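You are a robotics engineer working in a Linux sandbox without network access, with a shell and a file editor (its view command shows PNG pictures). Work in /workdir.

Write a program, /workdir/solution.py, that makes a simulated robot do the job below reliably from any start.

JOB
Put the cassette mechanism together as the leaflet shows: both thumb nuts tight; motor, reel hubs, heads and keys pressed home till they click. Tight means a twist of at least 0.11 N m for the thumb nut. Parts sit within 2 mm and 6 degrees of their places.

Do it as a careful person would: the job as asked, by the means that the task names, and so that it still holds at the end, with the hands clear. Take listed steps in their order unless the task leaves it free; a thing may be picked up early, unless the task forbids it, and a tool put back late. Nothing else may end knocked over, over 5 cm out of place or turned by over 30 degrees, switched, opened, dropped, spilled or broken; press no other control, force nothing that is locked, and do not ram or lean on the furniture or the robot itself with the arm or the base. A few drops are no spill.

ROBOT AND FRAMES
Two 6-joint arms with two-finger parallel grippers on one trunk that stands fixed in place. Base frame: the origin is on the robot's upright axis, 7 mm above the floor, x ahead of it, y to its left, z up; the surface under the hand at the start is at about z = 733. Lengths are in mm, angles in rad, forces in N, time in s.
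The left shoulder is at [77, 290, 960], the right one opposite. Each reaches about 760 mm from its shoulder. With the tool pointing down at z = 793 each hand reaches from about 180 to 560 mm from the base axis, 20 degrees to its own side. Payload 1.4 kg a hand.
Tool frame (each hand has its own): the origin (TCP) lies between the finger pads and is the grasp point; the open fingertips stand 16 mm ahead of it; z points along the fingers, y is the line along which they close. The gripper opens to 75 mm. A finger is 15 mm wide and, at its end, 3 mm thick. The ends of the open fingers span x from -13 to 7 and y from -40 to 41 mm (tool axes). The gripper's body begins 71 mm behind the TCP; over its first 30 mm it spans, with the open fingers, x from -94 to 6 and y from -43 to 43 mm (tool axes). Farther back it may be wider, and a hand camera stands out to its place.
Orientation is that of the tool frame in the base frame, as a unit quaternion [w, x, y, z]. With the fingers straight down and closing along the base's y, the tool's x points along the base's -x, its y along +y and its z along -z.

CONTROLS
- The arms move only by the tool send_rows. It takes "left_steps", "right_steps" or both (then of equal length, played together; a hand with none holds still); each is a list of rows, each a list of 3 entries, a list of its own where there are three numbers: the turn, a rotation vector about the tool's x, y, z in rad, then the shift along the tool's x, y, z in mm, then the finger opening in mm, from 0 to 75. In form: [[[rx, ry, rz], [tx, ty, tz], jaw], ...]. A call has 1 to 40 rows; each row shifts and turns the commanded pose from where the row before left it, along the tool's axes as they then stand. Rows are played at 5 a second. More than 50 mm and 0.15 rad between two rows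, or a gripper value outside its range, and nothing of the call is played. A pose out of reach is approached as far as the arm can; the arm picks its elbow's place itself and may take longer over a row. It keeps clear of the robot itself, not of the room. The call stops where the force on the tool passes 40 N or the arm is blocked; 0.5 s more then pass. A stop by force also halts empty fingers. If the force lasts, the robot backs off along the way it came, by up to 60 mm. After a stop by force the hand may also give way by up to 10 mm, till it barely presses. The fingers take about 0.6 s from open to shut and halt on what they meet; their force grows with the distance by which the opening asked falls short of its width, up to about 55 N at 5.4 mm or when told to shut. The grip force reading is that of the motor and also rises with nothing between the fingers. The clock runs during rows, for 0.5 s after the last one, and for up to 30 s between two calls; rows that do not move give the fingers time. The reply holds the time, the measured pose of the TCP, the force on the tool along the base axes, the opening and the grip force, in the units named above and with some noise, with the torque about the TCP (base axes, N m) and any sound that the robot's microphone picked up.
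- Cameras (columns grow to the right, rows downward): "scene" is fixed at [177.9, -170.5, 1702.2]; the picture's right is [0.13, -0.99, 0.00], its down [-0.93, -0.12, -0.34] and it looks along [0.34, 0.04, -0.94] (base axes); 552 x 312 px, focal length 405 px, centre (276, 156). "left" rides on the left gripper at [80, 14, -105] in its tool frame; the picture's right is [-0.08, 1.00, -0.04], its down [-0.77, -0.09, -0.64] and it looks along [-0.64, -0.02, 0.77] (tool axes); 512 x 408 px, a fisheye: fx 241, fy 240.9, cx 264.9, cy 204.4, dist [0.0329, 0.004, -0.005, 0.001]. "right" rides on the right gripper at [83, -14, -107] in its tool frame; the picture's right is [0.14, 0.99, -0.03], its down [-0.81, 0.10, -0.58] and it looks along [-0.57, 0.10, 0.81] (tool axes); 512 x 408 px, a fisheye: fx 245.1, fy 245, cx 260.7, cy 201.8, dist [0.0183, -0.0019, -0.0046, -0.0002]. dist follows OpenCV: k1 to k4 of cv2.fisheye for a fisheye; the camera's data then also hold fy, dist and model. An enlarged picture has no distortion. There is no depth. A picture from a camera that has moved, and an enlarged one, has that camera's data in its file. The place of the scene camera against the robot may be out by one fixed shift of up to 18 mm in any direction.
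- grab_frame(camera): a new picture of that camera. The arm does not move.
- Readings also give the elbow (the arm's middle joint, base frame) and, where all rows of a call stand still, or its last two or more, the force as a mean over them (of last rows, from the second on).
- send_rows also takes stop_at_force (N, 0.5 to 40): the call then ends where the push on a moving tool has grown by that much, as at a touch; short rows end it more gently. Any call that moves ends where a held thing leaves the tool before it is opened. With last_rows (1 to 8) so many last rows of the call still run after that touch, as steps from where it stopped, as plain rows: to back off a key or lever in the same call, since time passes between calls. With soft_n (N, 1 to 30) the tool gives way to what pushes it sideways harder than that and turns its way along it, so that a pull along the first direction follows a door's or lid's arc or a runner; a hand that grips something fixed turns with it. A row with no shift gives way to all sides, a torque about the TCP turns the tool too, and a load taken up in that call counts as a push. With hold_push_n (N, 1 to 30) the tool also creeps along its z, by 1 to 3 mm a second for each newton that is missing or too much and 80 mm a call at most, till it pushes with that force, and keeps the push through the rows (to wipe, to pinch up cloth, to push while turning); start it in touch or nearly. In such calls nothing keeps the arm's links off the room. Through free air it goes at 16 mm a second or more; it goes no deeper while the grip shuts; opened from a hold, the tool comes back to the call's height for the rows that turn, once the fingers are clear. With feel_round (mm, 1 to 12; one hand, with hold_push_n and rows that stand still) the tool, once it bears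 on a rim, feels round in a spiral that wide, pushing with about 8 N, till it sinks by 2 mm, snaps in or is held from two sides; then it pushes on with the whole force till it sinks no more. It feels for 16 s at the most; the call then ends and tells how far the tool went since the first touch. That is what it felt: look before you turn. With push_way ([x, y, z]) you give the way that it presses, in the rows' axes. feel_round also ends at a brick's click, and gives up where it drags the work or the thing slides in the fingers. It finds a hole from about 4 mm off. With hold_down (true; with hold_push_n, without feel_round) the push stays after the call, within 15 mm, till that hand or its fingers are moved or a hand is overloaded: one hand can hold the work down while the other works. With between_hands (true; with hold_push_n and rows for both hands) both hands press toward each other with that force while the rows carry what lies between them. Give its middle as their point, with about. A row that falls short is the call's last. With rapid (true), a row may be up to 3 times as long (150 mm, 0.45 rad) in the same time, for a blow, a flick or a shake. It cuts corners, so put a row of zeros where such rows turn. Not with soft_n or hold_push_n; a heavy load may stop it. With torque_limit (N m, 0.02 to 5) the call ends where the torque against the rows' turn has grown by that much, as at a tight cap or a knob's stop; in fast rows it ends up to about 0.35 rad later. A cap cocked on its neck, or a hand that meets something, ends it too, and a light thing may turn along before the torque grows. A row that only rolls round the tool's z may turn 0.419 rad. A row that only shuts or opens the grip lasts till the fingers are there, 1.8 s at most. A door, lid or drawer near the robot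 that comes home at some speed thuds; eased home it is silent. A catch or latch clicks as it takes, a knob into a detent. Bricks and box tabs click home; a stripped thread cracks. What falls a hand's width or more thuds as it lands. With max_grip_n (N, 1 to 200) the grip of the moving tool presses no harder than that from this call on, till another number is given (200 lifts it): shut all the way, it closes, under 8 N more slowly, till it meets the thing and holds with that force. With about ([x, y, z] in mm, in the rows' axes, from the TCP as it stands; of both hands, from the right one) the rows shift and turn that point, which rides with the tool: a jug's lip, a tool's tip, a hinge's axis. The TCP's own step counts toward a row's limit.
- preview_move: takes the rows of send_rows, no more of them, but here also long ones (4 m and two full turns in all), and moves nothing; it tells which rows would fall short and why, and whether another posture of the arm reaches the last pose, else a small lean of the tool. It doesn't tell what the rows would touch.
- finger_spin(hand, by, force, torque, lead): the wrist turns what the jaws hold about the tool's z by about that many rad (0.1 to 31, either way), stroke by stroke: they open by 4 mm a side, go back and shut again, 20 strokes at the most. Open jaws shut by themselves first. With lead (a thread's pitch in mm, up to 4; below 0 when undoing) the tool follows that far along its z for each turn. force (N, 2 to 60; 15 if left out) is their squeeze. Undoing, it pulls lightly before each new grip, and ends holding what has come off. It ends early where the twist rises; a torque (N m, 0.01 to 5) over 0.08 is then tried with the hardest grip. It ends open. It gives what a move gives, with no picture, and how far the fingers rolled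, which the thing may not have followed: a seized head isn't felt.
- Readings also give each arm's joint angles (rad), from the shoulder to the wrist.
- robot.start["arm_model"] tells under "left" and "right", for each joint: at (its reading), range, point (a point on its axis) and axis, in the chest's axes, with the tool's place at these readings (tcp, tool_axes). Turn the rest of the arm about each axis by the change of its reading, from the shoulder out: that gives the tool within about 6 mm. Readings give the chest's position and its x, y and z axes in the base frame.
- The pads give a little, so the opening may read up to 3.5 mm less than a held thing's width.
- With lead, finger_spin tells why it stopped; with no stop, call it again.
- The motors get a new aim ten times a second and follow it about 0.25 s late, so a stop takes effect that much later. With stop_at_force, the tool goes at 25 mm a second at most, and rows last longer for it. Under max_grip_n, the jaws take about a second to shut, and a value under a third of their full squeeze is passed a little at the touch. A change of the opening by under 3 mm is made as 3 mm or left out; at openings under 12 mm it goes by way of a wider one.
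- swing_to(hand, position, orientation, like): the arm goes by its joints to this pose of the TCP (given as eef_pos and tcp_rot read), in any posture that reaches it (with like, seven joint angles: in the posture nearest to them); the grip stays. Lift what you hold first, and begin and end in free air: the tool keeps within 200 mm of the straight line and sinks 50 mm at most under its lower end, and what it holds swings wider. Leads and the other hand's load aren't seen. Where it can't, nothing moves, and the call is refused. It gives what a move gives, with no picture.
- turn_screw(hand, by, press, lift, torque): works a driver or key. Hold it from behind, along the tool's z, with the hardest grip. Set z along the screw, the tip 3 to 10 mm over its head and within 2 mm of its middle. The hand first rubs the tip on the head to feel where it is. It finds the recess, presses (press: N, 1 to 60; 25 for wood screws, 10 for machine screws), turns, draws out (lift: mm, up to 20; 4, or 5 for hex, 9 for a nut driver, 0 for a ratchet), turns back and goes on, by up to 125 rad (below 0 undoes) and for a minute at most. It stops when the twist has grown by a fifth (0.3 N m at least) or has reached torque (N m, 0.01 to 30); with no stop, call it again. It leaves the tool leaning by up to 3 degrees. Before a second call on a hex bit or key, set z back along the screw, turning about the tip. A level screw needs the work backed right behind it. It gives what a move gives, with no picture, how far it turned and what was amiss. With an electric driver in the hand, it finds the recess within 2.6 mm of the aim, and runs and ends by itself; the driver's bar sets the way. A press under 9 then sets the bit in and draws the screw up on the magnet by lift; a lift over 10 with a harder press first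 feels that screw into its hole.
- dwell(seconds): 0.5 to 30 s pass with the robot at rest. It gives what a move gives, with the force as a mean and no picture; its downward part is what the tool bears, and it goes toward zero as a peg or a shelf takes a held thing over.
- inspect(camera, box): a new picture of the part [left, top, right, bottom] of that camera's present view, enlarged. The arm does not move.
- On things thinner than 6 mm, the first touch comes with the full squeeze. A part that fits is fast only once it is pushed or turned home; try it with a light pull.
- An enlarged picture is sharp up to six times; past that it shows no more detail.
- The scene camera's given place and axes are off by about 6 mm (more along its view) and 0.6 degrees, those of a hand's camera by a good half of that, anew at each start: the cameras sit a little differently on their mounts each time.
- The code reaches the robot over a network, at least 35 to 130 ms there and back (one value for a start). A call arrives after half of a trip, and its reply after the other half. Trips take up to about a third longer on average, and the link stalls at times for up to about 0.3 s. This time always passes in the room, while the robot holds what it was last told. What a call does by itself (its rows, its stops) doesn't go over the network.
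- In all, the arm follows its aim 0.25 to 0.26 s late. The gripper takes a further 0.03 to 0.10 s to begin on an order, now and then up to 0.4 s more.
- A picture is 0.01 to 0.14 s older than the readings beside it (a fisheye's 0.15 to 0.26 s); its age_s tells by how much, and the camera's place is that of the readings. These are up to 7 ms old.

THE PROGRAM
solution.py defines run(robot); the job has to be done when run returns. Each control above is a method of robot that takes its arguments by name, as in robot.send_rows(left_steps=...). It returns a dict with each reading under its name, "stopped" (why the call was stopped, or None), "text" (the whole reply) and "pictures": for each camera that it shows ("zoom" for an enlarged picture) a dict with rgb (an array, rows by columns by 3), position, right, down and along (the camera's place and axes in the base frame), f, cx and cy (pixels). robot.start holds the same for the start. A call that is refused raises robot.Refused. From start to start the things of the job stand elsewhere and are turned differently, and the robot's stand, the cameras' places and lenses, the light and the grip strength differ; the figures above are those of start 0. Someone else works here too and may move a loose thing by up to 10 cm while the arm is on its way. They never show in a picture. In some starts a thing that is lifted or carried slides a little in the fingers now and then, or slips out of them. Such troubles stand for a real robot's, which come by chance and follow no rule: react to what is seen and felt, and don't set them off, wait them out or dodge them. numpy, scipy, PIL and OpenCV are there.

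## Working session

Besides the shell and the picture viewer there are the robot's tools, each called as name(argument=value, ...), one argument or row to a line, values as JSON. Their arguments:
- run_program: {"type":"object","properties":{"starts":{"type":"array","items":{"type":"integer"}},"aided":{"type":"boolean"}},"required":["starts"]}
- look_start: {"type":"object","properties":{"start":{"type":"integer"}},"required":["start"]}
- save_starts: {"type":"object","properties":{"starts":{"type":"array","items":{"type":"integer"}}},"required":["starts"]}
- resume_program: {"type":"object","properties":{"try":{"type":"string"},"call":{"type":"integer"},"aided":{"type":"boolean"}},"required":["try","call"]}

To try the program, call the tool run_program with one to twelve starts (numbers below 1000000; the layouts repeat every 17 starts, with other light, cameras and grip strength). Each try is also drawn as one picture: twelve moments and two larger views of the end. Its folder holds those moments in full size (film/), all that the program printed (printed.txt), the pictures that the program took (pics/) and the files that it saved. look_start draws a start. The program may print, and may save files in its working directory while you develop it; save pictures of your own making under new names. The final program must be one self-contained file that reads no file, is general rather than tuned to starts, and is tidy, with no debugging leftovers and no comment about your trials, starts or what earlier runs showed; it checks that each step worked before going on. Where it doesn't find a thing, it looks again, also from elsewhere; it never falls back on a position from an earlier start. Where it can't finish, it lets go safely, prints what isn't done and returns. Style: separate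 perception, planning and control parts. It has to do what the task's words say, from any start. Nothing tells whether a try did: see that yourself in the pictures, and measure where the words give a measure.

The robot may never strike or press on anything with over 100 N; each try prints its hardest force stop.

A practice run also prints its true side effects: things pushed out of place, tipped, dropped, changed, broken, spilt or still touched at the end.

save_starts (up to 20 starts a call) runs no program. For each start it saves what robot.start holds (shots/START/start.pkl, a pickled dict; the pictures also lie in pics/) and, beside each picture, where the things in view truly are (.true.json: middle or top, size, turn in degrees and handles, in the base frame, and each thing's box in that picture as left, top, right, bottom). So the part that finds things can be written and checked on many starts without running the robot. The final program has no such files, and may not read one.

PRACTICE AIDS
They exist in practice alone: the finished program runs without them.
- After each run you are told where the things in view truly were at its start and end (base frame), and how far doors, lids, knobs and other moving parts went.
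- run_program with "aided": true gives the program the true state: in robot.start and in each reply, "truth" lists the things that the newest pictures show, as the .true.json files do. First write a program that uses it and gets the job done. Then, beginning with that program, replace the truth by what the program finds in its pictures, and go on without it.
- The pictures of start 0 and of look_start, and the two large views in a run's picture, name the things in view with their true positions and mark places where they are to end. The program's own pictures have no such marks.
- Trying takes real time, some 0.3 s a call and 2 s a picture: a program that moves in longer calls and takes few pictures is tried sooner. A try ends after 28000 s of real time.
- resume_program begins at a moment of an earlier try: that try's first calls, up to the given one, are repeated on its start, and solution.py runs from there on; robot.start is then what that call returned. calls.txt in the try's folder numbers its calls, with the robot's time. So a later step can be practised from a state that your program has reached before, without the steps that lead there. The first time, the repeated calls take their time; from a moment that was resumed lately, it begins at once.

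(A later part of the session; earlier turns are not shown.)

```bash
cd /workdir && cat src/s85*.py
```

```text
# =====================================================================================
# CONTROL: handling a part
# =====================================================================================


class Handling:
    """One hand's work on one part: taking it, and setting it down, putting it in its seat or making it fast."""

    # Where to aim after taps that missed a seat: toward the camera and across, in parts of the seat's slack.
    AIMS = 0.8 * np.array([(0, 0), (0, 0), (-1, 0), (1, 0), (-2, 0), (2, 0), (0, 1), (0, -1), (0, 0)])
    GENTLE_PRESS, FULL_PRESS = 18, 26  # N
    NUT_TORQUE = 0.19  # N m; well over the twist that is asked for, as the reading is coarse

    def __init__(self, station, part, carry):
        self.station, self.bench, self.part, self.carry = station, station.bench, part, carry
        self.arm, self.camera = station.arms[carry.hand], station.cameras[carry.hand]
        self.grasp, self.taken_at, self.goal = carry.grasp, None, None
        self.chassis = self.bench.frame  # as this hand's camera last saw it

    # ---- looking

    def _close_view(self):
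        part, radius = self.part, self.part.kind.model.radius + 9
        things = [(model, shift(0, 0, -2.5 * (model.radius > 24)) @ frame)  # what it may lie on mustn't hide it
                  for model, frame in self.bench.things(part, sure=True)]
        return self.camera.view(part.middle, radius).among(things, part.middle, radius)

    def _see_lying(self, within=np.inf):
        view = self._close_view()
        seen = refind_lying(view, self.part.kind, self.part.frame)
        if seen.support < 0.5 or np.linalg.norm((seen.frame - self.part.frame)[:3, 3]) > within:
            raise Unseen(f"the {self.part.kind.name} isn't where it was")
        self.part.frame = seen.frame
        return view

    def _see_held(self):
        part, tool = self.part, self.arm.tool
        if not -4 < self.arm.width - self.carry.width < 2.5:
            raise Setback(f"the {part.kind.name} isn't in the fingers as it should be")
        part.frame = tool @ inv(self.grasp)
        view = self._close_view()
        seen = refind_held(view, part.kind, part.frame, tool)
        if seen.support < 0.45:
            raise Unseen(f"the {part.kind.name} can't be made out in the fingers")
        part.frame, self.grasp = seen.frame, inv(seen.frame) @ tool
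        return view

    def _see_seat(self, close, place):
        """Where the part of a close view is, in the frame of its place on the chassis."""
        part = self.part
        views = [close, self.camera.view(apply(self.camera.frame, 100 * Lookouts.BEST_SIGHT) + 0.4 * (part.middle - close.eye), 100)]
        fitted = [(other.kind.plain, self.chassis @ inv(self.bench.frame) @ other.frame, 1.0)
                  for other in self.bench.parts if other.seat and other is not part]
        for view in views:
            view.screens = view.screens[:2] + fitted + [(part.kind.plain, part.frame, 1.0)]
        seen = refind_chassis(*views, self.bench.chassis, self.chassis)
        if seen.support < 0.45:
            raise Unseen("the chassis can't be made out")
        self.chassis = seen.frame
        return inv(self.chassis @ place) @ part.frame

    def _see_in_touch(self, place):
        """Where the held part is, in the frame of its place, while a load bends the arm off its readings."""
        off, unloaded = shift(EZ) @ self._reckon(place), self.chassis
        with contextlib.suppress(Unseen):
            off = self._see_seat(self._see_held(), place)
        self.chassis = unloaded
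        return off

    def _reckon(self, place):
        """Where the held part is, in the frame of its place, going by the arm's readings."""
        return inv(self.chassis @ place) @ self.arm.tool @ inv(self.grasp)

    # ---- taking and letting go

    def _come_down(self, tool, held=None):
        arm, self.goal = self.arm, tool
        self.station.travel(arm.hand, arm.joints_for(arm.above(tool, 18)), held)
        arm.descend(tool, 15, 0.8, 10)

    def _headroom(self):
        """How far over the grasp the fingers are clear of the part."""
        part = self.part
        return apply(part.frame, part.kind.plain.corners)[:, 2].max() + 10 - fingertip_height(part.frame @ self.grasp, self.carry.opening)

    def _miss(self):
        """How far the tool is off the grasp, along its axes."""
        return step_between(self.part.frame @ self.grasp, self.arm.tool)[3:]

    def hover(self):
        """Go over the part and look at it; tell how far it lies beside where the plan has it."""
        planned = self.part.frame
        self.arm.set_fingers(self.carry.opening)
        self._come_down(self.arm.above(planned @ self.grasp, self._headroom()))
        self._see_lying()
        return np.linalg.norm(((self.part.frame - planned) @ self.grasp)[:2, 3])

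    def straddle(self):
        """Bring the open fingers down round the part."""
        arm, part, blocked = self.arm, self.part, 0
        for attempt in range(8):
            tool, leeway = part.frame @ self.grasp, np.array([1, 1.8, 1]) * (1 + 0.15 * attempt)
            blocked += not arm.descend(tool, self._headroom())
            if blocked == 3:
                break
            if attempt % 2 or np.linalg.norm(self._miss() / leeway) < 1.5:
                self._see_lying(within=8)
                if np.linalg.norm(self._miss() / leeway) < 1:
                    return
        if part.seat or not self._could_pinch():
            raise Setback(f"the fingers didn't get round the {part.kind.name}")

    def _could_pinch(self):
        """Whether the fingers, though short of the grasp, are seen to be far enough round the part."""
        self._see_lying(within=8)
        cost, one, other = np.ravel(Pinches(self.part.kind).rate((inv(self.part.frame) @ self.arm.tool)[None]))
        return cost < 0.7 * Pinches.POOR and 2 * max(one, -other) < self.arm.width + 0.5

    def grip(self):
        arm = self.arm
        self.taken_at = arm.tool
        if self.carry.grounded:
            arm.sink(3)
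            arm.set_fingers(self.carry.width + 1.5)  # a finger that slides off an edge gets deeper
        arm.set_fingers(0)
        self.grasp = inv(self.part.frame) @ arm.tool @ shift(-self._miss() * EY)

    def lift(self):
        self.arm.rise(self._headroom())
        self._see_held()

    def set_down(self, tool):
        """Lower the part to the surface under a frame of the tool, and let it go there."""
        arm, part = self.arm, self.part
        floor = self.station.room(part).under(part.kind, tool @ inv(self.grasp))

        def height(tool):
            return min(part.kind.foot(tool @ inv(self.grasp)), fingertip_height(tool, arm.width)) - floor

        self._come_down(shift(0, 0, 6 - height(tool)) @ tool, part)
        arm.sink(height(arm.tool) + 4)
        self.let_go()

    def set_aside(self):
        """Set the part down on the bare board, the same way up as it lay; if there is no room, where it lay."""
        part = self.part
        part.frame = self.arm.tool @ inv(self.grasp)
        tool = plan_setting_aside(self.station.room(part), self.arm.hand, part.kind, self.taken_at @ inv(self.grasp),
                                  self.grasp, self.carry.width)
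        self.set_down(self.taken_at if tool is None else tool)

    def let_go(self):
        """Open the fingers and rise; a part that isn't in its seat is taken to come to rest on what lies below."""
        arm, part = self.arm, self.part
        arm.relax()
        part.frame = arm.tool @ inv(self.grasp)
        if part.seat:
            place = self._nearest_place()
            part.frame = self.chassis @ shift(0, 0, max(self._reckon(place)[2, 3], 0)) @ place
        else:
            down = max(part.kind.rests, key=lambda down: -part.frame[2, :3] @ down)
            frame = turn(swing(part.frame[:3, :3] @ down, -EZ), part.middle) @ part.frame
            part.frame = shift(0, 0, self.station.room(part).under(part.kind, frame) - part.kind.foot(frame)) @ frame
            part.doubt()
        opening = max(self.carry.width, arm.width + 2) + TIGHT_GAP
        rims = [2 * grip.flange for grip in part.kind.grips if 0 < 2 * grip.flange < opening + 6]  # a fingertip may catch on these
        arm.set_fingers(max([opening] + [rim + TIGHT_GAP for rim in rims]))
        try:
            arm.rise(30)
        except Halted:  # the call ends early if a finger has brushed the part
            arm.rise(20)

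    def break_off(self, on_the_spot):
        """Get the hand free after a setback; a loose part that it holds is set aside, or down on the spot."""
        arm = self.arm
        if arm.opening:
            arm.rise(30)
        elif self.part.seat or arm.width < 1.5:
            self.let_go()
        elif on_the_spot:
            self.set_down(arm.tool)
        else:
            arm.relax()
            arm.rise(30)
            self.set_aside()

    # ---- seating

    def _best_place(self, seat):
        """The part's frame on the chassis, turned the way that suits the hand."""
        places = shift(seat.place) @ self.part.kind.twins
        room = self.station.room(self.part)
        costs = np.min([room.pose_costs(self.arm.hand, shift(0, 0, proud) @ self.bench.frame @ places @ self.grasp,
                                        self.carry.width) + 2 * proud for proud in range(5)], 0)
        if not np.isfinite(costs.min()):
            raise Setback(f"the {self.part.kind.name} can't be fitted as it is held")
        return places[costs.argmin()]

    def _nearest_place(self):
        """The part's frame on the chassis, turned most nearly as the part is."""
        part = self.part
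        return min(shift(part.seat.place) @ part.kind.twins, key=lambda twin: np.abs(self.chassis @ twin - part.frame)[:3, :3].max())

    def insert(self, seat):
        """Put the held part in its seat, press it home if it clicks, and let it go."""
        part, height = self.part, None
        try:
            height = self._enter(seat, self._best_place(seat))
        finally:
            part.seat = seat if part.fast or height is not None else None
        if part.kind.hold != "click":
            self.arm.rise(-2 * self.arm.TRAIL - height - 2 * (part.kind.hold == "loose"))
        self.let_go()

    def _enter(self, seat, place):
        """Tap the part on its seat till it slips in; tell how far it then has to go."""
        arm, taps, blocked = self.arm, 0, 0
        self._come_down(self.chassis @ shift(0, 0, seat.depth + 7) @ place @ self.grasp, self.part)
        self._see_seat(self._see_held(), place)
        sight = rot(heading(apply(inv(self.chassis), self.camera.frame[:3, 3]) - seat.place) * EZ)
        for attempt in range(36):
            aimed = shift(sight[:, :2] @ self.AIMS[taps] * seat.slack) @ place
            tool = self.chassis @ shift(0, 0, seat.depth + 1.2) @ aimed @ self.grasp
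            if not arm.descend(tool, 10):
                blocked += 1
                if blocked == 4:
                    break
                arm.rise(12)
                self._see_seat(self._see_held(), place)
                continue
            leeway, off = seat.slack * (0.55 + 0.02 * attempt), self._reckon(aimed)
            if aside(self.part.kind, off) > leeway and not (taps and off[2, 3] < seat.depth - 2):
                continue
            if taps or seat.slack < 1.3:
                off = self._see_seat(self._see_held(), aimed)
                if taps and off[2, 3] < seat.depth - 2:  # it has caught in the seat after all, and lifts the chassis
                    arm.sink(seat.depth - off[2, 3] + 2)
                    return self._see_seat(self._see_held(), place)[2, 3]
                if aside(self.part.kind, off) > 1.2 * leeway:
                    continue
            height = self._tap(seat, place)
            if height is not None:
                return height
            taps += 1
            if taps == len(self.AIMS):
                break
        raise Setback(f"the {self.part.kind.name} didn't find its seat")

    def _tap(self, seat, place):
        """Bear down on the seat; tell how far the part has yet to go, or None if it didn't slip in.
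        A leaning tool is lowered only just to the touch, or it would skid."""
        arm, kind = self.arm, self.part.kind
        beyond = np.interp(angle_between(arm.tool[:3, 2], -EZ) / DEG, (20, 45), (5.8, 1.2))
        arm.sink(max(self._reckon(place)[2, 3] - seat.depth, 0) + beyond)
        if self._reckon(place)[2, 3] > seat.depth - 4:
            self.wiggle(2 if kind.large else 5, 0.2)
        if kind.hold == "click":
            return self._press_in(seat, place)
        off = self._see_in_touch(place)
        height, beside = off[2, 3], aside(kind, off)
        return height if beside < 4.5 and height < seat.depth - np.interp(beside, (1, 2.5), (1.7, 3.5)) else None

    def _press_in(self, seat, place):
        """Press a part that bears on its seat till it clicks: gently while it may be on the rim, fully once it has
        entered, or has stayed in the seat's mouth under the gentle press."""
        part, force = self.part, 0
        while not part.fast:
            off = self._see_in_touch(place)
            height, beside = off[2, 3], aside(part.kind, off)
            if force == self.FULL_PRESS:
                return height if beside < 4.5 and height < 0.55 * seat.depth else None
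            if (beside < 4.5 and height < seat.depth - 1.5) or (force and beside < 1.8 and height < seat.depth - 0.5):
                force = self.FULL_PRESS
            elif beside < 2.8 and not force:
                force = self.GENTLE_PRESS
                self.wiggle(10, 0.3)
            else:
                return None
            self.press(force)
        return 0.0

    def wiggle(self, force, slant):
        """Press down and a little to all sides in turn, so that the part slides down its lead-in."""
        arm = self.arm
        point, rest = (arm.tool @ inv(self.grasp))[:3, 3], arm.joints
        round_about = [(slant * np.cos(angle), slant * np.sin(angle), -1) for angle in np.arange(6) * np.pi / 3]
        arm.go([rest + arm.pushing(point, force * np.array(way)) for way in [-0.7 * EZ, -EZ, *round_about, -EZ, -0.4 * EZ]])

    def press(self, most):
        """Press the held part down, harder and harder, till it clicks or the most force (N) is reached."""
        arm, force = self.arm, 2
        point, rest = (arm.tool @ inv(self.grasp))[:3, 3], arm.joints
        while not self.part.fast and force < most and np.linalg.norm(arm.force) < 33:
            force += 4
            arm.follow([rest + arm.pushing(point, share * force * -EZ) for share in (0.9, 1)])
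        arm.follow([rest + arm.pushing(point, force / 2 * -EZ), arm.joints])

    def tighten(self, stroke):
        """Turn the straddled nut stroke by stroke, till it has stood against the torque twice running."""
        arm, part = self.arm, self.part
        axis, start, stands = part.frame[:3, 3], part.frame @ self.grasp, 0
        lowest = start[2, 3] - np.clip((apply(inv(self.chassis), axis) - part.seat.place)[2] - 1, 0, 4)

        def arc(first, last, pace, push=0.0):
            angles = np.linspace(first, last, 2 + int(abs(last - first) / pace))[1:]
            return arm.joints_for(np.array([shift(0, 0, -push) @ turn(-angle * EZ, axis) @ start for angle in angles]))

        for count in range(int(10 * 2 * np.pi / stroke)):
            arm.set_fingers(0)
            postures = arc(0, min(stroke, 1), 0.07) if stands else arc(0, stroke, 0.14, arm.TRAIL + 2 if count < 3 else 1.5)
            stands = stands + 1 if arm.turn_against(postures, self.NUT_TORQUE) else 0
            turned = -rotvec(arm.tool @ inv(start))[2]
            arm.relax()
            arm.set_fingers(self.carry.opening)
            part.fast = stands == 2
            if part.fast:
                break
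            start[2, 3] = max(start[2, 3] - NUT_PITCH * turned / (2 * np.pi), lowest)
            arm.go(arc(turned, 0, 0.14))
            arm.trim(start, 0.3)
            for _ in range(4):
                if np.linalg.norm(step_between(start, arm.tool)[3:] / (2, 3, 2)) < 1:
                    break
                arm.descend(start, 5)
        arm.rise(30)

    def check(self):
        """Look how far the part, now let go, stands proud of its place; None if it isn't seen in its seat."""
        part, place, proud = self.part, self._nearest_place(), None
        with contextlib.suppress(Setback):
            view = self._see_lying()
            self._see_seat(view, place)
            self.bench.slide(self.chassis, 0.3)
            proud = standing(view, part.kind, part.frame, self.chassis @ place, 3)
        part.frame = self.bench.frame @ place
        return proud
```

```bash
cd /workdir && cat src/s90*.py src/s80*.py
```

```text
# =====================================================================================
# THE JOB
# =====================================================================================

TROUBLES = (Setback, ValueError, IndexError, cv2.error)  # the others come of pictures that show too little for a fit


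class Step:
    """The work of getting a part into one seat and making it fast there."""

    def __init__(self, station, seat):
        self.station, self.bench, self.seat = station, station.bench, seat
        self.handling, self.fetched = None, False
        self.searches = self.replans = self.fastenings = self.mishaps = 0

    @property
    def seated(self):
        return next((part for part in self.bench.parts if part.seat is self.seat), None)

    def complete(self):
        """Work on till the part is seen to be home, trying again after setbacks."""
        for _ in range(24):
            try:
                if not self.seated:
                    self._carry(self._locate())
                elif self._is_home(self.seated):
                    self.seated.home = True
                    return
                else:
                    self._fasten(self.seated)
            except TROUBLES as setback:
                print(f"{self.seat.kind}: {setback}; trying again")
                self._recover(setback)
        raise Setback(f"the {self.seat.kind} couldn't be fitted")

    def _locate(self):
        """A loose part for the seat that is known for sure."""
        station, name, near = self.station, self.seat.kind, None
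        for _ in range(8):
            known = [part for part in self.bench.parts if part.kind.name == name]
            part = max((part for part in known if not part.seat), key=lambda part: part.likeness, default=None)
            if part is None:
                self.searches += 1
                station.search([name] * (len(known) + 1), 20 * (self.searches < 6), near)
            elif part.likeness > 0.7:
                return part
            else:
                near, part = part.middle, station.look_again(part)
                if part and part.kind.name == name and part.sure:
                    return part
        raise Setback(f"no {name} was found")

    def _plan(self, part):
        carry = plan_carry(self.station.room(part), part, self.seat, may_fetch=not self.fetched)
        if carry is None:
            part.doubt()
            raise Setback(f"the {part.kind.name} can't be reached")
        return carry

    def _carry(self, part):
        """Take a loose part to its seat, or to a stop on its way."""
        carry = self._plan(part)
        handling = self.handling = Handling(self.station, part, carry)
        if handling.hover() > 5 + 4 * self.replans:  # it has been moved, or the arm errs that much out there
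            part.doubt()
            self.replans += 1
        else:
            self.replans = 0
            handling.straddle()
            handling.grip()
            handling.lift()
            if carry.release is None:
                return handling.insert(self.seat)
            handling.set_down(carry.release)
            self.fetched = True
        self.handling = None

    def _fasten(self, part):
        """Take hold of the part in its seat, and turn it tight or press it home."""
        hold = part.kind.hold
        carry, stroke = plan_turning(self.station.room(part), part.kind, part.frame) if hold == "thread" else (self._plan(part), 0)
        if carry is None:
            raise Setback(f"the {part.kind.name} can't be turned")
        handling = self.handling = Handling(self.station, part, carry)
        handling.hover()
        handling.straddle()
        if hold == "thread":
            handling.tighten(stroke)
        else:
            handling.grip()
            handling.wiggle(6, 0.2)
            handling.press(34 if hold == "click" else 10)
            handling.let_go()
            if hold == "click" and not part.fast:
                self.bench.mishaps.append((carry.hand, handling.goal, 2))
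        self.fastenings += 1

    def _is_home(self, part):
        """Whether the part has clicked, or else is seen to be all the way down and is tight where it should."""
        hold, handling, self.handling = part.kind.hold, self.handling, None
        proud = handling and handling.check()
        if hold == "click" and part.fast:
            return True
        if proud is None:
            proud = self.station.check(part)
        if hold == "click":  # its click may have gone unheard
            return self.fastenings > 3 and proud < 0.25 * self.fastenings
        if hold == "thread":
            return part.fast and proud < 2.5 + self.fastenings
        return proud < 1.6 + 0.2 * self.fastenings

    def _recover(self, setback):
        """Get the hand free after a setback; after a few, look whether the board has slid."""
        handling, self.handling = self.handling, None
        if handling:
            self.mishaps += 1
            self.bench.mishaps.append((handling.arm.hand, handling.goal, 8 if isinstance(setback, Halted) else 2))
            for attempt in range(5):
                with contextlib.suppress(*TROUBLES):
                    handling.break_off(on_the_spot=attempt > 2)
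                    if self.mishaps % 3 == 0:
                        self.station.refind_chassis()
                    break
            if not handling.part.seat:
                handling.part.doubt()


def run(robot):
    station, left = Station(robot), None
    try:
        station.get_bearings()
        left = places = seats(station.read_leaflet(), station.bench.scale)
        station.search([seat.kind for seat in places], 16)
        for count in itertools.count():
            Step(station, left[0]).complete()
            print(f"{left[0].kind}: fitted")
            left = [seat for seat in places if not any(part.home and part.seat is seat for part in station.bench.parts)]
            if not left:
                break
            if count > 2 * len(places):
                raise Setback("parts keep coming loose")
    except (*TROUBLES, robot.Refused) as trouble:
        print(f"Stopped: {trouble}. Not done: {', '.join(seat.kind for seat in left) if left else 'all parts'}.")
    station.withdraw()
# =====================================================================================
# CONTROL: moving about the bench and looking round
# =====================================================================================


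def raised_posture(hand, place, yaw):
    side = SIDES[hand]
    return backward(hand, pose(rot(side * yaw * EZ) @ rot(-0.45 * EY) @ TOOL_DOWN, np.multiply(place, (1, side, 1))))


class Station:
    """The two arms with their cameras at the bench. One arm works at a time, while the other waits aside."""

    OVERVIEW = {hand: raised_posture(hand, (330, 330, 1040), -0.35) for hand in SIDES}
    ASIDE = {hand: raised_posture(hand, (290, 450, 1040), 0.3) for hand in SIDES}

    def __init__(self, robot):
        start = robot.start
        self.calibration = Calibration({hand: inv(read_tool(start, hand)) @ camera_frame(start["pictures"][hand])
                                        for hand in SIDES})
        self.arms = {hand: Arm(robot, hand, self.calibration, self._hear) for hand in SIDES}
        self.cameras = {hand: Camera(robot, arm) for hand, arm in self.arms.items()}
        self.at_work = set(SIDES)
        self.bench = self.lookouts = None

    def _hear(self, sound, fingertips):
        """A part snaps as it goes home, and pops if it comes loose again: the nearest one that could."""
        loose = sound == "pop"
        parts = [part for part in (self.bench.parts if self.bench else [])
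                 if part.kind.hold == "click" and part.fast == loose and np.linalg.norm(part.middle - fingertips) < 45]
        if parts:
            part = min(parts, key=lambda part: np.linalg.norm((part.middle - fingertips)[:2]))
            part.fast, part.home = not loose, False

    def room(self, without=None):
        return Room(self.bench, self.calibration, without)

    def travel(self, hand, goal, held=None):
        """Go to a posture by a clear route."""
        for other in self.at_work - {hand}:
            self.step_aside(other)
        self.at_work.add(hand)
        self._go(hand, goal, held)

    def step_aside(self, hand):
        self._go(hand, self.ASIDE[hand])
        self.at_work.discard(hand)

    def _go(self, hand, goal, held=None):
        arm = self.arms[hand]
        load = apply(inv(arm.tool) @ held.frame, held.kind.plain.corners[::3]) if held else ()
        route = self.room(held).route(hand, arm.joints, goal, arm.opening, load)
        if route is None:
            raise Setback(f"the {hand} arm has no clear way")
        arm.go(route + [goal])

    def set_bench(self, behind=None, leaflet=None):
        """Take the bench to be where the calibration has it; an unseen leaflet is taken to stand close behind."""
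        self.bench = Bench(self.calibration.chassis, self.calibration.scale, leaflet)
        if leaflet is None:
            self.bench.leaflet = Fit(leaflet_frame(self.bench, behind), 0, 0, 0, None, 1.55)
        room = self.room()
        self.lookouts = {hand: Lookouts(hand, room) for hand in SIDES}

    def get_bearings(self):
        """Find the board, and learn the errors of both arms by looking at the chassis from many sides."""
        for hand, arm in self.arms.items():
            arm.go([self.OVERVIEW[hand]])
        self.calibration.chassis = find_board([camera.whole() for camera in self.cameras.values()])
        for hand, arm in self.arms.items():
            arm.go([self.ASIDE[hand]])
        self.at_work.clear()
        self.set_bench(behind=70)
        for hand in sorted(SIDES, key=lambda hand: np.linalg.norm(ARM_BASE[hand] - self.bench.frame[:3, 3])):
            self._calibrate(hand)

    def _calibrate(self, hand):
        arm, calibration = self.arms[hand], self.calibration
        visited, sightings, fingers = [], 0, 0
        while sightings < 9 or fingers < 2:
            if len(visited) > 18:
                raise Setback(f"the {hand} camera can't make out the chassis and its own fingers")
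            middle, lookouts = apply(calibration.chassis, CHASSIS_MIDDLE), self.lookouts[hand]
            costs = lookouts.costs(middle, (330, 260, 180)[sightings % 3], (0.75, 0.6)[sightings % 2])
            if visited:
                costs -= 2.5 * np.linalg.norm(lookouts.joints[:, None] - visited, axis=2).min(1)
            visited.append(lookouts.joints[costs.argmin()])
            arm.opening = 75 - 20 * (fingers == 1)
            self.travel(hand, visited[-1])
            if fingers < 2:
                fingers += self._sight_fingers(hand)
            view = self.cameras[hand].view(middle, 135 if sightings else 190)
            seen = find_chassis(view, self.bench.chassis.scaled(calibration.scale / self.bench.scale), calibration.chassis)
            if seen.support > 0.55 and seen.count > 120:
                calibration.add(hand, arm.posture, inv(view.frame) @ seen.frame)
                sightings += 1
                if sightings in (1, 3, 9):
                    calibration.solve()
                    self.set_bench(behind=115)

    def _sight_fingers(self, hand):
        arm = self.arms[hand]
        view = self.cameras[hand].view(apply(arm.tool, (0, 0, 0)), 25 + 0.6 * arm.width)
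        seen = find_fingers(view, arm.tool, arm.width)
        if seen.support > 0.6:
            doubt = np.linalg.inv(seen.information) + np.linalg.inv(stiffness(0.002, 0.15))
            self.calibration.finger_fits.append(
                (hand, inv(view.frame) @ seen.frame, np.linalg.cholesky(np.linalg.inv(doubt)).T))
        return seen.support > 0.6

    def views_of(self, point, radius, distance, normal=EZ):
        """Views of a point of a surface from one lookout after another, each from a new side."""
        eyes = []
        while True:
            options = []
            for hand in SIDES:
                lookouts = self.lookouts[hand]
                costs = lookouts.costs(point, distance, 0.65, normal) + 1.5 * (hand not in self.at_work)
                costs += 0.4 * np.abs(lookouts.joints - self.arms[hand].joints).max(1)
                for eye in eyes:
                    costs += 6 * np.exp(8 * (unit(lookouts.cameras[:, :3, 3] - point) @ unit(eye - point) - 1))
                options.append((costs.min(), hand, costs.argmin()))
            _, hand, best = min(options)
            self.arms[hand].opening = 75
            self.travel(hand, self.lookouts[hand].joints[best])
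            view = self.cameras[hand].view(point, radius)
            eyes.append(view.eye)
            yield view

    def read_leaflet(self):
        """Find the leaflet, and read from it in which order the keys go."""
        views, guess = [], leaflet_frame(self.bench, 170)
        for view in itertools.islice(self.views_of(apply(guess, (0, 150, 0)), 330, 480, guess[:3, 2]), 8):
            views = views[-1:] + [view]
            leaflet = find_leaflet(views, self.bench)
            if leaflet.support > 0.55 and leaflet.count > 200:
                break
        else:
            raise Setback("the leaflet wasn't found")
        self.set_bench(leaflet=leaflet)
        drawing = apply(leaflet.frame, leaflet.scale * Model(top_view_solids()).middle)
        orders = []
        for view in itertools.islice(self.views_of(drawing, 75, 280, leaflet.frame[:3, 2]), 8):
            order = read_key_order(view, leaflet)
            if order and order in orders:
                return order
            orders.append(order)
        raise Setback("the order of the keys couldn't be read from the leaflet")

    def missing(self, names):
        """Which of the parts named aren't known for sure."""
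        return Counter(names) - Counter(part.kind.name for part in self.bench.parts if part.sure)

    def search(self, names, looks, near=None):
        """Look over the bench, first near a point, till all the parts named are known or the looks are spent."""
        bench = self.bench
        grid = np.stack(np.meshgrid(np.arange(-540, 541, 24), np.arange(-264, 313, 24), [BOARD_TOP]), -1).reshape(-1, 3)
        cells = apply(bench.frame, bench.scale * (grid + np.r_[BOARD_MIDDLE, 0]))
        on_leaflet = apply(inv(bench.leaflet.frame), cells)
        cells = cells[bench.on_table(cells) & (cells[:, 0] > np.where(np.abs(cells[:, 1]) < 440, 150, 70))
                      & ((np.abs(on_leaflet[:, 0]) > LEAFLET_SIZE[0] / 2) | (on_leaflet[:, 2] > 0))]
        chance = np.exp(-np.maximum(bench.beyond_board(cells) - 50, 0) / 25)
        if near is not None:
            chance *= 0.02 + np.exp(-(np.linalg.norm(cells - near, axis=1) / 110) ** 2)
        covers, tried = {}, []
        for hand, lookouts in self.lookouts.items():
            distance, slope, off = lookouts.sight(cells)
            covers[hand] = ((distance < 350) & (off < 0.47)) * np.clip((slope - 0.5) / 0.25, 0, 1).astype(np.float32)
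        for look in range(looks):
            if not self.missing(names):
                return
            gains = {hand: covers[hand] @ chance * (1 if hand in self.at_work else 0.6) for hand in SIDES}
            hand = max(gains, key=lambda hand: gains[hand].max())
            camera, lookouts, best = self.cameras[hand], self.lookouts[hand], gains[hand].argmax()
            self.arms[hand].opening = 75
            self.travel(hand, lookouts.joints[best])
            view = camera.view(apply(camera.frame, 100 * Lookouts.BEST_SIGHT), 62)
            spots = unexplained_spots(view, bench)
            likely = (bench.beyond_board(spots) < 70 + 8 * look) & bench.on_table(spots)
            if near is None and look < 10:
                likely &= ~bench.on_chassis(spots)
            for spot in spots[likely & view.shows_well(spots)][:20]:
                if self.missing(names) and sum(np.linalg.norm(spot - other) < 12 for other in tried) < 2 + look // 5:
                    tried.append(spot)
                    self._identify(camera, view, spot, bench.kinds[names[0]] if len(set(names)) == 1 else None)
            chance *= 1 - 0.92 * covers[hand][best] * view.shows_well(cells)
            covers[hand][np.linalg.norm(lookouts.cameras[:, :3, 3] - view.eye, axis=1) < 70] *= 0.6

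    def _identify(self, camera, view, spot, lost):
        """Look closely at a spot of a wide view, and note the part that lies there."""
        bench = self.bench
        there = [part for part in bench.parts if not part.seat and part.kind.plain.hides(
            apply(inv(part.frame), view.eye), apply(inv(part.frame), [2 * spot - view.eye]), 2)[0]]
        if any(part.sure for part in there):
            return
        bench.parts = [part for part in bench.parts if part not in there]
        for large in (True, False):
            found = recognise(view if large else camera.view(spot, 42), bench, spot,
                              [kind for kind in bench.kinds.values() if kind.large == large], lost)
            others = [part for part in bench.parts if part.sure and part.kind.large <= large]
            if found and all(np.linalg.norm(found.middle - other.middle) > 10 for other in others):
                there.append(found)
                if found.likeness > 0.7:
                    break
        bench.parts += sorted(there, key=lambda part: part.likeness)[-1:]

    def look_again(self, part):
        """Look closely at where a part should lie, and note what lies there in its stead; that may be None."""
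        bench, found = self.bench, []
        bench.parts.remove(part)
        kinds = [kind for kind in bench.kinds.values() if kind.large == part.kind.large]
        for view in itertools.islice(self.views_of(part.middle, part.kind.model.radius + 25, 200), 3):
            seen = recognise(view, bench, part.middle, kinds, part.kind)
            if seen:
                seen.likeness += 0.15 * any(seen.agrees_with(other) for other in found)
                found.append(seen)
                if seen.likeness > 0.62:
                    break
        best = max(found, key=lambda part: part.likeness, default=None)
        bench.parts += [best] if best else []
        return best

    def check(self, part):
        """Look from a few sides how far a part stands proud of its place; if it isn't seen there, it counts as loose."""
        bench, radius = self.bench, part.kind.model.radius + 20
        self.refind_chassis()
        place = pose(part.frame[:3, :3], apply(bench.frame, part.seat.place))
        for view in itertools.islice(self.views_of(part.middle, radius, 200), 4):
            seen = refind_lying(view.among(bench.things(part, sure=True), part.middle, radius), part.kind, place)
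            proud = standing(view, part.kind, seen.frame, place, 4)
            if seen.support > 0.5 and proud is not None:
                return proud
        part.seat, part.fast = None, False
        part.doubt()
        raise Setback(f"the {part.kind.name} isn't in its seat")

    def refind_chassis(self):
        """Look whether the board has slid."""
        bench = self.bench
        middle = apply(bench.frame, CHASSIS_MIDDLE)
        for view in itertools.islice(self.views_of(middle, 135, 260), 3):
            view.screens += [(part.kind.plain, part.frame, 1.0) for part in bench.parts if part.seat]
            seen = find_chassis(view, bench.chassis, bench.frame)
            if seen.support > 0.55 and seen.count > 100:
                return bench.slide(seen.frame, 1)

    def withdraw(self):
        """Take both hands clear of the work."""
        for hand in sorted(self.at_work):
            with contextlib.suppress(Setback):
                self.step_aside(hand)
```

```bash
cd /workdir && cat src/s60*.py | head -330
```

```text
# =====================================================================================
# PLANNING: free room, routes and places to look from
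# =====================================================================================

# The robot's own plate, and the arms' pedestals on it.
TRUNK = [loft(oblong(240, 860, (50, 0)), 790, 870, "black")] + [
    loft(oblong(120, 120, base[:2]), 870, 1010, "black") for base in ARM_BASE.values()]


def finger_points():
    """Points on the shut fingers in the tool's frame; the last column tells how each moves as they open."""
    points = []
    for z in np.r_[np.arange(16, -12, -3.5), np.arange(-12, -40, -4.5)]:
        back, inner, outer = (np.interp(-z, -FINGER[:, 0], FINGER[:, k]) for k in (1, 2, 3))
        across = np.linspace(back, FINGER_FRONT + 0.5, 5)
        section = [(x, outer) for x in across] + [(x, inner) for x in (across if z > 15 else across[::4])]
        points += [(x, y, z) for x, y in section]
    points += [(x, y, np.interp(x, (-95, -55), (-52, -38))) for x in np.linspace(-95, -62, 5) for y in (0, 12, 24)]  # their roots
    return np.array([(x, side * y, z, 1, side / 2) for x, y, z in points for side in (1, -1)], np.float32)


def body_points(camera):
    """Points on the gripper's body, the wrist, and the camera with its rod, in the same form."""
    points = [(x, y, z) for x in np.linspace(-94, 6, 6) for y in np.linspace(-43, 43, 5) for z in (-71, -101)
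              if x in (-94, 6) or abs(y) == 43]
    points += [(x, y, z) for x, y in circle(38, 6, (-44, 0)) for z in (-135, -170, -205)]
    points += list(apply(camera, list(itertools.product((-12, 12), (-12, 12), (-27, -2)))))
    points += [apply(camera, (0, 0, -15)) + (x, 0, 5) for x in (-25, -45, -65)]
    return np.c_[points, np.ones(len(points)), np.zeros(len(points))].astype(np.float32)


def sight_points(camera):
    """Points on the line from the camera toward the fingertips, in the same form."""
    return np.linspace((0, 0, 12, 1, 0), np.r_[camera[:, 3], 0], 21, dtype=np.float32)[3:]


def placed(frames, points, openings=0.0):
    """Such points for an array of frames, as x, y and z arrays."""
    columns = np.concatenate([frames[:, :3], frames[:, :3, 1:2] * np.reshape(openings, (-1, 1, 1))], 2)
    return np.swapaxes(columns.astype(np.float32), 0, 1) @ points.T


def fingertip_height(tool, opening):
    return float(placed(tool[None], Room.FINGERS, opening)[2].min())


def plate_room(hand, joints, openings):
    """For each posture, how much nearer the robot would let the fingers come to its own plate; below 0 it refuses."""
    x, y, z = placed(forward(hand, joints), Room.FINGERS[::3], openings)
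    return np.linalg.norm(np.maximum([x - 150, np.abs(y) - 420, np.abs(z - 818) - 22], 0), axis=0).min(1) - 17


class Room:
    """Maps of how high things stand, each thing widened by a tight, an easy or a wide margin."""

    CORNER, SIZE = np.array([40, -760]), (960, 1520)
    FINGERS = finger_points()

    def __init__(self, bench, calibration, without=None):
        self.bench, self.calibration = bench, calibration
        self.bodies = {hand: body_points(calibration.mount(hand)) for hand in SIDES}
        self.sights = {hand: sight_points(calibration.mount(hand)) for hand in SIDES}
        solids = [moved(solid, frame * (model.scale, model.scale, model.scale, 1))
                  for model, frame in bench.things(without) for solid in model.solids]
        self.heights = np.full(self.SIZE, bench.table_top, np.float32)
        self._paint(self.heights, solids + self._leaflet_steps())
        self.tight, self.easy = (cv2.dilate(self.heights, cv2.getStructuringElement(cv2.MORPH_ELLIPSE, (n, n)))
                                 for n in (3, 7))
        with_trunk = self.heights.copy()
        self._paint(with_trunk, TRUNK)
        self.bulk = cv2.morphologyEx(with_trunk, cv2.MORPH_OPEN, np.ones((7, 7), np.uint8))  # what one can't see past
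        self.wide = cv2.dilate(with_trunk, np.ones((21, 21), np.uint8))
        self.transit = np.maximum(self.wide, np.float32(bench.board_top + 24))

    def _leaflet_steps(self):
        """The leaning leaflet as a stair that stands a little before it, with its prop behind."""
        frame, (width, height) = self.bench.leaflet.frame, LEAFLET_SIZE * self.bench.leaflet.scale + 16
        strips = [moved(loft(oblong(width, 6, (0, y)), -4, 3, "white"), frame) for y in np.arange(3, height, 6)]
        return strips + [strips[-1]._replace(low=strips[-1].low + 80 * unit(frame[:3, 1] * (1, 1, 0)))]

    def _paint(self, heights, solids):
        for corners in sorted((np.vstack([s.low, s.high]) for s in solids), key=lambda c: c[:, 2].max()):
            hull = cv2.convexHull(np.round((corners[:, 1::-1] - self.CORNER[::-1]) * 16).astype(np.int32))
            cv2.fillConvexPoly(heights, hull, float(corners[:, 2].max()), shift=4)

    def level(self, heights, x, y):
        rows = np.clip(x - np.float32(self.CORNER[0] - 0.5), 0, self.SIZE[0] - 1).astype(np.int32)
        columns = np.clip(y - np.float32(self.CORNER[1] - 0.5), 0, self.SIZE[1] - 1).astype(np.int32)
        return heights.ravel()[rows * self.SIZE[1] + columns]

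    def clearance(self, heights, tools, points, openings=0.0):
        """For each tool frame, the least height of the points over a map."""
        openings, least = np.broadcast_to(openings, len(tools)), [np.zeros(0)]
        for k in range(0, len(tools), 1500):
            x, y, z = placed(tools[k:k + 1500], points, openings[k:k + 1500])
            least.append((z - self.level(heights, x, y)).min(1))
        return np.concatenate(least)

    def roomy(self, tools, openings):
        """Whether the fingers, so wide open, have room to spare there."""
        return self.clearance(self.easy, tools, self.FINGERS, openings) > TIP_CLEARANCE

    def misgivings(self, hand, tools):
        """A cost for tool frames where the camera's sight is blocked, or like those where something went wrong."""
        sight = self.clearance(self.bulk, tools, self.sights[hand])
        costs = 16.0 * (sight < 4) + 100 * (sight < -15)
        for other, tool, weight in self.bench.mishaps:
            costs += weight * (other == hand) * (np.abs((tools - tool) / (0.3, 0.3, 0.3, 40)).max((1, 2)) < 1)
        return costs

    def pose_costs(self, hand, tools, widths):
        """How awkward it is to come straight down to each tool frame; inf where it can't be done."""
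        shape = tools.shape[:-2]
        tools, widths = tools.reshape(-1, 4, 4), np.broadcast_to(widths, shape).ravel()
        costs = np.zeros(len(tools))
        left = np.flatnonzero((tools[:, 2, 2] < -0.5) & (tools[:, 1, 3] * SIDES[hand] > -230))
        left = left[self.clearance(self.tight, tools[left], self.FINGERS[:20], widths[left] + TIGHT_GAP) > TIP_CLEARANCE]
        for rise in (0, 35):
            joints = self.calibration.motor_joints(hand, shift(0, 0, rise) @ tools[left])
            room, near = joint_room(joints), tools[left, 0, 3] < 230
            room[near] *= plate_room(hand, joints[near], widths[left][near] + EASY_GAP) > (-10 if rise else 5)
            costs[left] += 0.06 / np.maximum(room, 0.02)
            left = left[room > 0.03]
        body = self.clearance(self.wide, tools[left], self.bodies[hand])
        costs[left] += 5 / np.maximum(body, 3)
        left = left[body > 4]
        for gap in (TIGHT_GAP, 0):
            left = left[self.clearance(self.tight, tools[left], self.FINGERS, widths[left] + gap) > TIP_CLEARANCE]
        costs[left] += self.misgivings(hand, tools[left])
        result = np.full(len(tools), np.inf)
        result[left] = costs[left] + 3 * (1 + tools[left, 2, 2]) + 1.5 * ~self.roomy(tools[left], widths[left] + EASY_GAP)
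        return result.reshape(shape)

    def passable(self, hand, corners, points, opening):
        """Whether the arm keeps clear on straight joint moves through these postures."""
        joints = np.vstack([np.linspace(a, b, 2 + int(np.abs(b - a).max() / 0.02)) for a, b in zip(corners, corners[1:])])
        tools = self.calibration.tool(hand, Posture(joints, 0.0))
        clear = self.clearance(self.transit, tools, points, opening)
        gone = np.r_[0, np.cumsum(np.linalg.norm(np.diff(tools[:, :2, 3], axis=0), axis=1))]
        needed = np.minimum(np.minimum(clear[0] + 0.7 * gone, clear[-1] + 0.7 * (gone[-1] - gone)) - 3, 14)
        plate = plate_room(hand, joints, opening)
        return (clear > needed).all() and plate.min() > min(plate[0], plate[-1], 6) - 1

    def route(self, hand, start, goal, opening, load=()):
        """Postures to go through from start to goal; load: the corners of what is held, in the tool's frame."""
        points = np.vstack([self.FINGERS[::3], self.bodies[hand]] + [np.r_[corner, 1, 0] for corner in load])
        ends = forward(hand, np.array([start, goal]))
        inward = unit((ARM_BASE[hand] - ends[:, :3, 3]) * (1, 1, 0))
        for rise, retreat in ((0, 0), (20, 0), (40, 0), (70, 0), (40, 50), (70, 90), (120, 0), (120, 90), (190, 0), (190, 130)):
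            raised = ends.copy()
            raised[:, 2, 3] = np.maximum(ends[:, 2, 3], ends[:, 2, 3].min() + rise)
            raised[:, :3, 3] += inward * np.clip(ends[:, :1, 3] - 400, 0, retreat)
            raised[:, 0, 3] += np.clip(225 - ends[:, 0, 3], 0, rise) * (np.abs(ends[:, 1, 3]) < 450)
            vias = list(np.clip(backward(hand, raised), JOINT_LOW + 0.02, JOINT_HIGH - 0.02))
            halfway = (vias[0] + vias[1]) / 2
            for middle in ([], [halfway + (0, -0.1, 0.08, 0, 0, 0)], [halfway + (0, -0.3, 0.3, 0, 0, 0)]):
                corners = [start, vias[0], *middle, vias[1], goal]
                if joint_room(np.array(corners[1:-1])).min() > 0 and self.passable(hand, corners, points, opening):
                    return corners[1:]
        return None

    def free_spots(self, count):
        """Points spread over the bare board, within easy reach of an arm."""
        bare = (np.abs(self.heights - self.bench.board_top) < 0.5).astype(np.uint8)
        space = cv2.distanceTransform(bare, cv2.DIST_L2, 3)[::8, ::8]
        spots = np.argwhere(space > 26) * 8 + self.CORNER
        reach = np.array([np.linalg.norm(spots - base[:2], axis=1) for base in ARM_BASE.values()])
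        worth = np.minimum(space[space > 26], 80) - 0.1 * reach.max(0) - np.maximum(reach.min(0) - 480, 0)
        worth -= np.maximum(260 - spots[:, 0], 0)
        chosen, apart = [], np.full(len(spots), 90.0)
        for _ in range(min(count, len(spots))):
            chosen.append(spots[np.argmax(worth + 1.5 * apart)])
            apart = np.minimum(apart, np.linalg.norm(spots - chosen[-1], axis=1))
        return [np.r_[spot, self.bench.board_top] for spot in chosen]

    def under(self, kind, frame):
        """The height of what lies under a part."""
        return float(self.level(self.heights, *apply(frame, kind.plain.corners).T[:2]).max())

    def lies_free(self, kind, frame):
        """Whether a part would touch nothing but the board there."""
        low, high = kind.plain.corners.min(0), kind.plain.corners.max(0)
        grid = np.stack(np.meshgrid(*[np.linspace(a, b, 2 + int((b - a) / 14)) for a, b in zip(low, high)]), -1)
        x, y, _ = apply(frame, grid.reshape(-1, 3)).T
        return np.abs(self.level(self.wide, x, y) - self.bench.board_top).max() < 0.5


class Lookouts:
    """A stock of safe postures above the bench, from which to choose where a hand's camera looks from."""

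    BEST_SIGHT = unit([0, -0.35, 1])  # in the camera's frame, clear of the fingers
    RIGHTMOST = 620  # from the chassis; farther on the table ends at a wall

    def __init__(self, hand, room):
        draw = np.random.default_rng(1).uniform
        count = 12000
        joints = draw((-1.5, -0.6, 0.7, 0, -0.7, -1.7), (1.5, 1.3, 2.6, 0, 0.7, 1.7), (count, 6))
        joints[:, 3] = np.pi - draw(-0.3, 1.1, count) - joints[:, 1] - joints[:, 2]
        tools = room.calibration.tool(hand, Posture(joints, 0.0))
        height, aside = tools[:, 2, 3] - room.bench.board_top, tools[:, 1, 3] * SIDES[hand]
        good = np.flatnonzero((joint_room(joints) > 0.1) & (height < 260) & (aside > -120) & (aside < 470)
                              & (tools[:, 0, 3] > 220))
        points = np.vstack([room.FINGERS[::3], room.bodies[hand]])
        good = good[room.clearance(cv2.dilate(room.transit, np.ones((51, 51), np.uint8)), tools[good], points, 75) > 45]
        good = good[placed(inv(room.bench.frame) @ tools[good], points, 75)[0].max(1) < self.RIGHTMOST]
        self.joints, self.cameras = joints[good], tools[good] @ room.calibration.mount(hand)

    def sight(self, points, normal=EZ):
        """For each lookout and point of a surface: its distance, the sine of the view's slope, its angle off the best line."""
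        rays = np.reshape(points, (1, -1, 3)) - self.cameras[:, None, :3, 3]
        distance = np.linalg.norm(rays, axis=2)
        along = (rays * (self.cameras[:, None, :3, :3] @ self.BEST_SIGHT)).sum(2) / distance
        return distance, -rays @ normal / distance, np.arccos(np.clip(along, -1, 1))

    def costs(self, point, distance, steepness, normal=EZ):
        """How poorly each lookout shows a point from about that far, and at least that steeply."""
        away, slope, off = (column[:, 0] for column in self.sight(point, normal))
        return (np.log(away / distance) / 0.25) ** 2 + (off / 0.3) ** 4 + (np.maximum(steepness - slope, 0) / 0.12) ** 2


# =====================================================================================
# PLANNING: how to take a part, and where to
# =====================================================================================

EASY_GAP, TIGHT_GAP = 10.0, 4.5  # how much wider than a part the fingers open
TIP_CLEARANCE = 0.8
REGRASP_COST, AWKWARD = 6.0, 8.0

# grasp: the tool in the part's frame; release: the tool's frame where it lets go, or None for the seat;
# cost: how awkward the part is to take like this; grounded: whether the fingers have to rest on what lies beside it.
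Carry = namedtuple("Carry", "hand grasp width opening release cost grounded", defaults=[False])


def finite(costs):
    """The flat indices and the values of the finite costs."""
    where = np.flatnonzero(np.isfinite(costs)).astype(np.int32)
    return where, costs.ravel()[where].astype(np.float32)


class Grasps:
    """The ways to hold a kind of part, by grip and side, by angle round the closing line, and by place on the pads."""

    STEP = 7.5 * DEG

    def __init__(self, kind):
        frames, costs, widths = [], [], []
        fineness = 2 if kind.fiddly else 1
        on_pad = np.array([(x, 0, z) for x in np.linspace(-4.5, 3, 3 * fineness + 1) for z in np.linspace(11, 17, 4 * fineness + 1)])
        for grip, side in itertools.product(kind.grips, (1, -1)):
            if kind.round and grip.axis == 1 and side < 0:
                continue
            closing = side * np.eye(3)[grip.axis]
            along = np.array([rot(angle * closing) @ (EX if grip.axis == 2 else -EZ)
                              for angle in np.arange(0, 2 * np.pi - 1e-6, self.STEP)])
            rotations = np.stack([np.cross(closing, along), np.broadcast_to(closing, along.shape), along], -1)
            tools = np.array([[pose(r, grip.middle - r @ place) for place in on_pad] for r in rotations])
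            frames.append(tools)
            costs.append(self._costs(grip, tools))
            widths.append(np.full(tools.shape[:2], grip.size[grip.axis]))
        self.frames, self.costs, self.widths = np.array(frames), np.array(costs), np.array(widths)

    @staticmethod
    def _costs(grip, tools):
        """Grasps cost the more, the less of the grip's faces the pads cover."""
        spread = np.array(list(itertools.product(np.linspace(-0.45, 0.45, 10), repeat=2)))
        face = grip.middle + np.insert(spread, grip.axis, 0, 1) * grip.size
        x, _, z = np.moveaxis((face - tools[..., None, :3, 3]) @ tools[..., :3, :3], -1, 0)
        covered = np.clip(np.minimum(np.minimum(15.5 - z, FINGER_FRONT - x), x + 8.5) / 2, 0, 1).mean(-1)
        extent = np.linalg.norm(np.delete(grip.size, grip.axis)) * covered ** (0.7 if grip.size.min() > 2 else 1)
        costs = np.where(extent > 0.7, 10 / np.maximum(extent, 0.7), np.inf)
        if grip.flange:
            x, y, z = placed(tools.reshape(-1, 4, 4), Room.FINGERS)
            lowest = np.where(np.hypot(x, y) < grip.flange + 1, z, np.inf).min(1).reshape(costs.shape)
            costs[lowest < grip.middle[2] - grip.size[2] / 2 + TIP_CLEARANCE] = np.inf
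        return costs


class CarryPlanner:
    """Finds the next carry on a part's cheapest way to its seat, by way of stops on the board where needed."""

    def __init__(self, room, kind, seat_frame):
        self.room, self.kind, self.grasps = room, kind, Grasps(kind)
        self.to_seat = self._holding(seat_frame)[0]
        if kind.hold == "click":  # fingertips that come to bear on the chassis take the push off the part
            self.to_seat += np.isinf(self._holding(shift(0, 0, -3.5) @ seat_frame)[0])

    def _holding(self, frame):
        """Cost, by hand and grasp, of holding the part there; and as which of its twins."""
        usable = np.isfinite(self.grasps.costs)
        costs = np.full((len(SIDES),) + usable.shape, np.inf, np.float32)
        twins = np.zeros(costs.shape, np.uint8)
        tools = (frame @ self.kind.twins)[:, None] @ self.grasps.frames[usable]
        for h, hand in enumerate(SIDES):
            each = self.room.pose_costs(hand, tools, self.grasps.widths[usable])
            costs[h, usable], twins[h, usable] = each.min(0), each.argmin(0)
        return costs, twins

    def _setting(self, frame):
        """Cost, by hand and grasp, of letting the part go there, if need be askew and so a little higher; and the tool's frames."""
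        frame, most = shift(0, 0, 8 * (self.kind.lean > 30)) @ frame, int(self.kind.lean * DEG / Grasps.STEP + 0.01)
        holding, twins = self._holding(frame)
        options = [np.roll(holding, -lean, 2) + np.float32(0.35 * abs(lean) ** 1.4) for lean in range(-most, most + 1)]

        def release(hand, grip, angle, place):
            angle = (angle + np.argmin(options, 0)[hand, grip, angle, place] - most) % holding.shape[2]
            return frame @ self.kind.twins[twins[hand, grip, angle, place]] @ self.grasps.frames[grip, angle, place]

        return np.min(options, 0), release

    def _by_stops(self):
        """For each hand and grasp, the cost of getting to the seat by way of stops, and the first of these."""
        kind, stops = self.kind, []
        for spot, down in itertools.product(self.room.free_spots(9), kind.stands):
            for yaw in np.arange(0, 360, 360 if kind.round and abs(down[2]) == 1 else 45 if kind.round else 20):
                frame = kind.resting(down, yaw * DEG, spot)
                if self.room.lies_free(kind, frame):
                    stops.append((frame, finite(self._holding(frame)[0] + self.grasps.costs), finite(self._setting(frame)[0])))
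        totals, firsts = np.full(self.to_seat.size, np.inf), np.zeros((self.to_seat.size, 4, 4))
        for _ in range(3):
            onward = np.minimum(self.to_seat.ravel(), totals)
            for frame, (taken, taking), (left, leaving) in stops:
                costs = leaving + REGRASP_COST + (taking + onward[taken]).min(initial=np.inf)
                better = costs < totals[left]
                totals[left[better]], firsts[left[better]] = costs[better], frame
        return totals.reshape(self.to_seat.shape), firsts.reshape(self.to_seat.shape + (4, 4))

    def plan(self, frame):
        """The best carry from where the part lies, or None."""
        taking, twins = self._holding(frame)
        grasps = self.kind.twins[twins] @ self.grasps.frames
```

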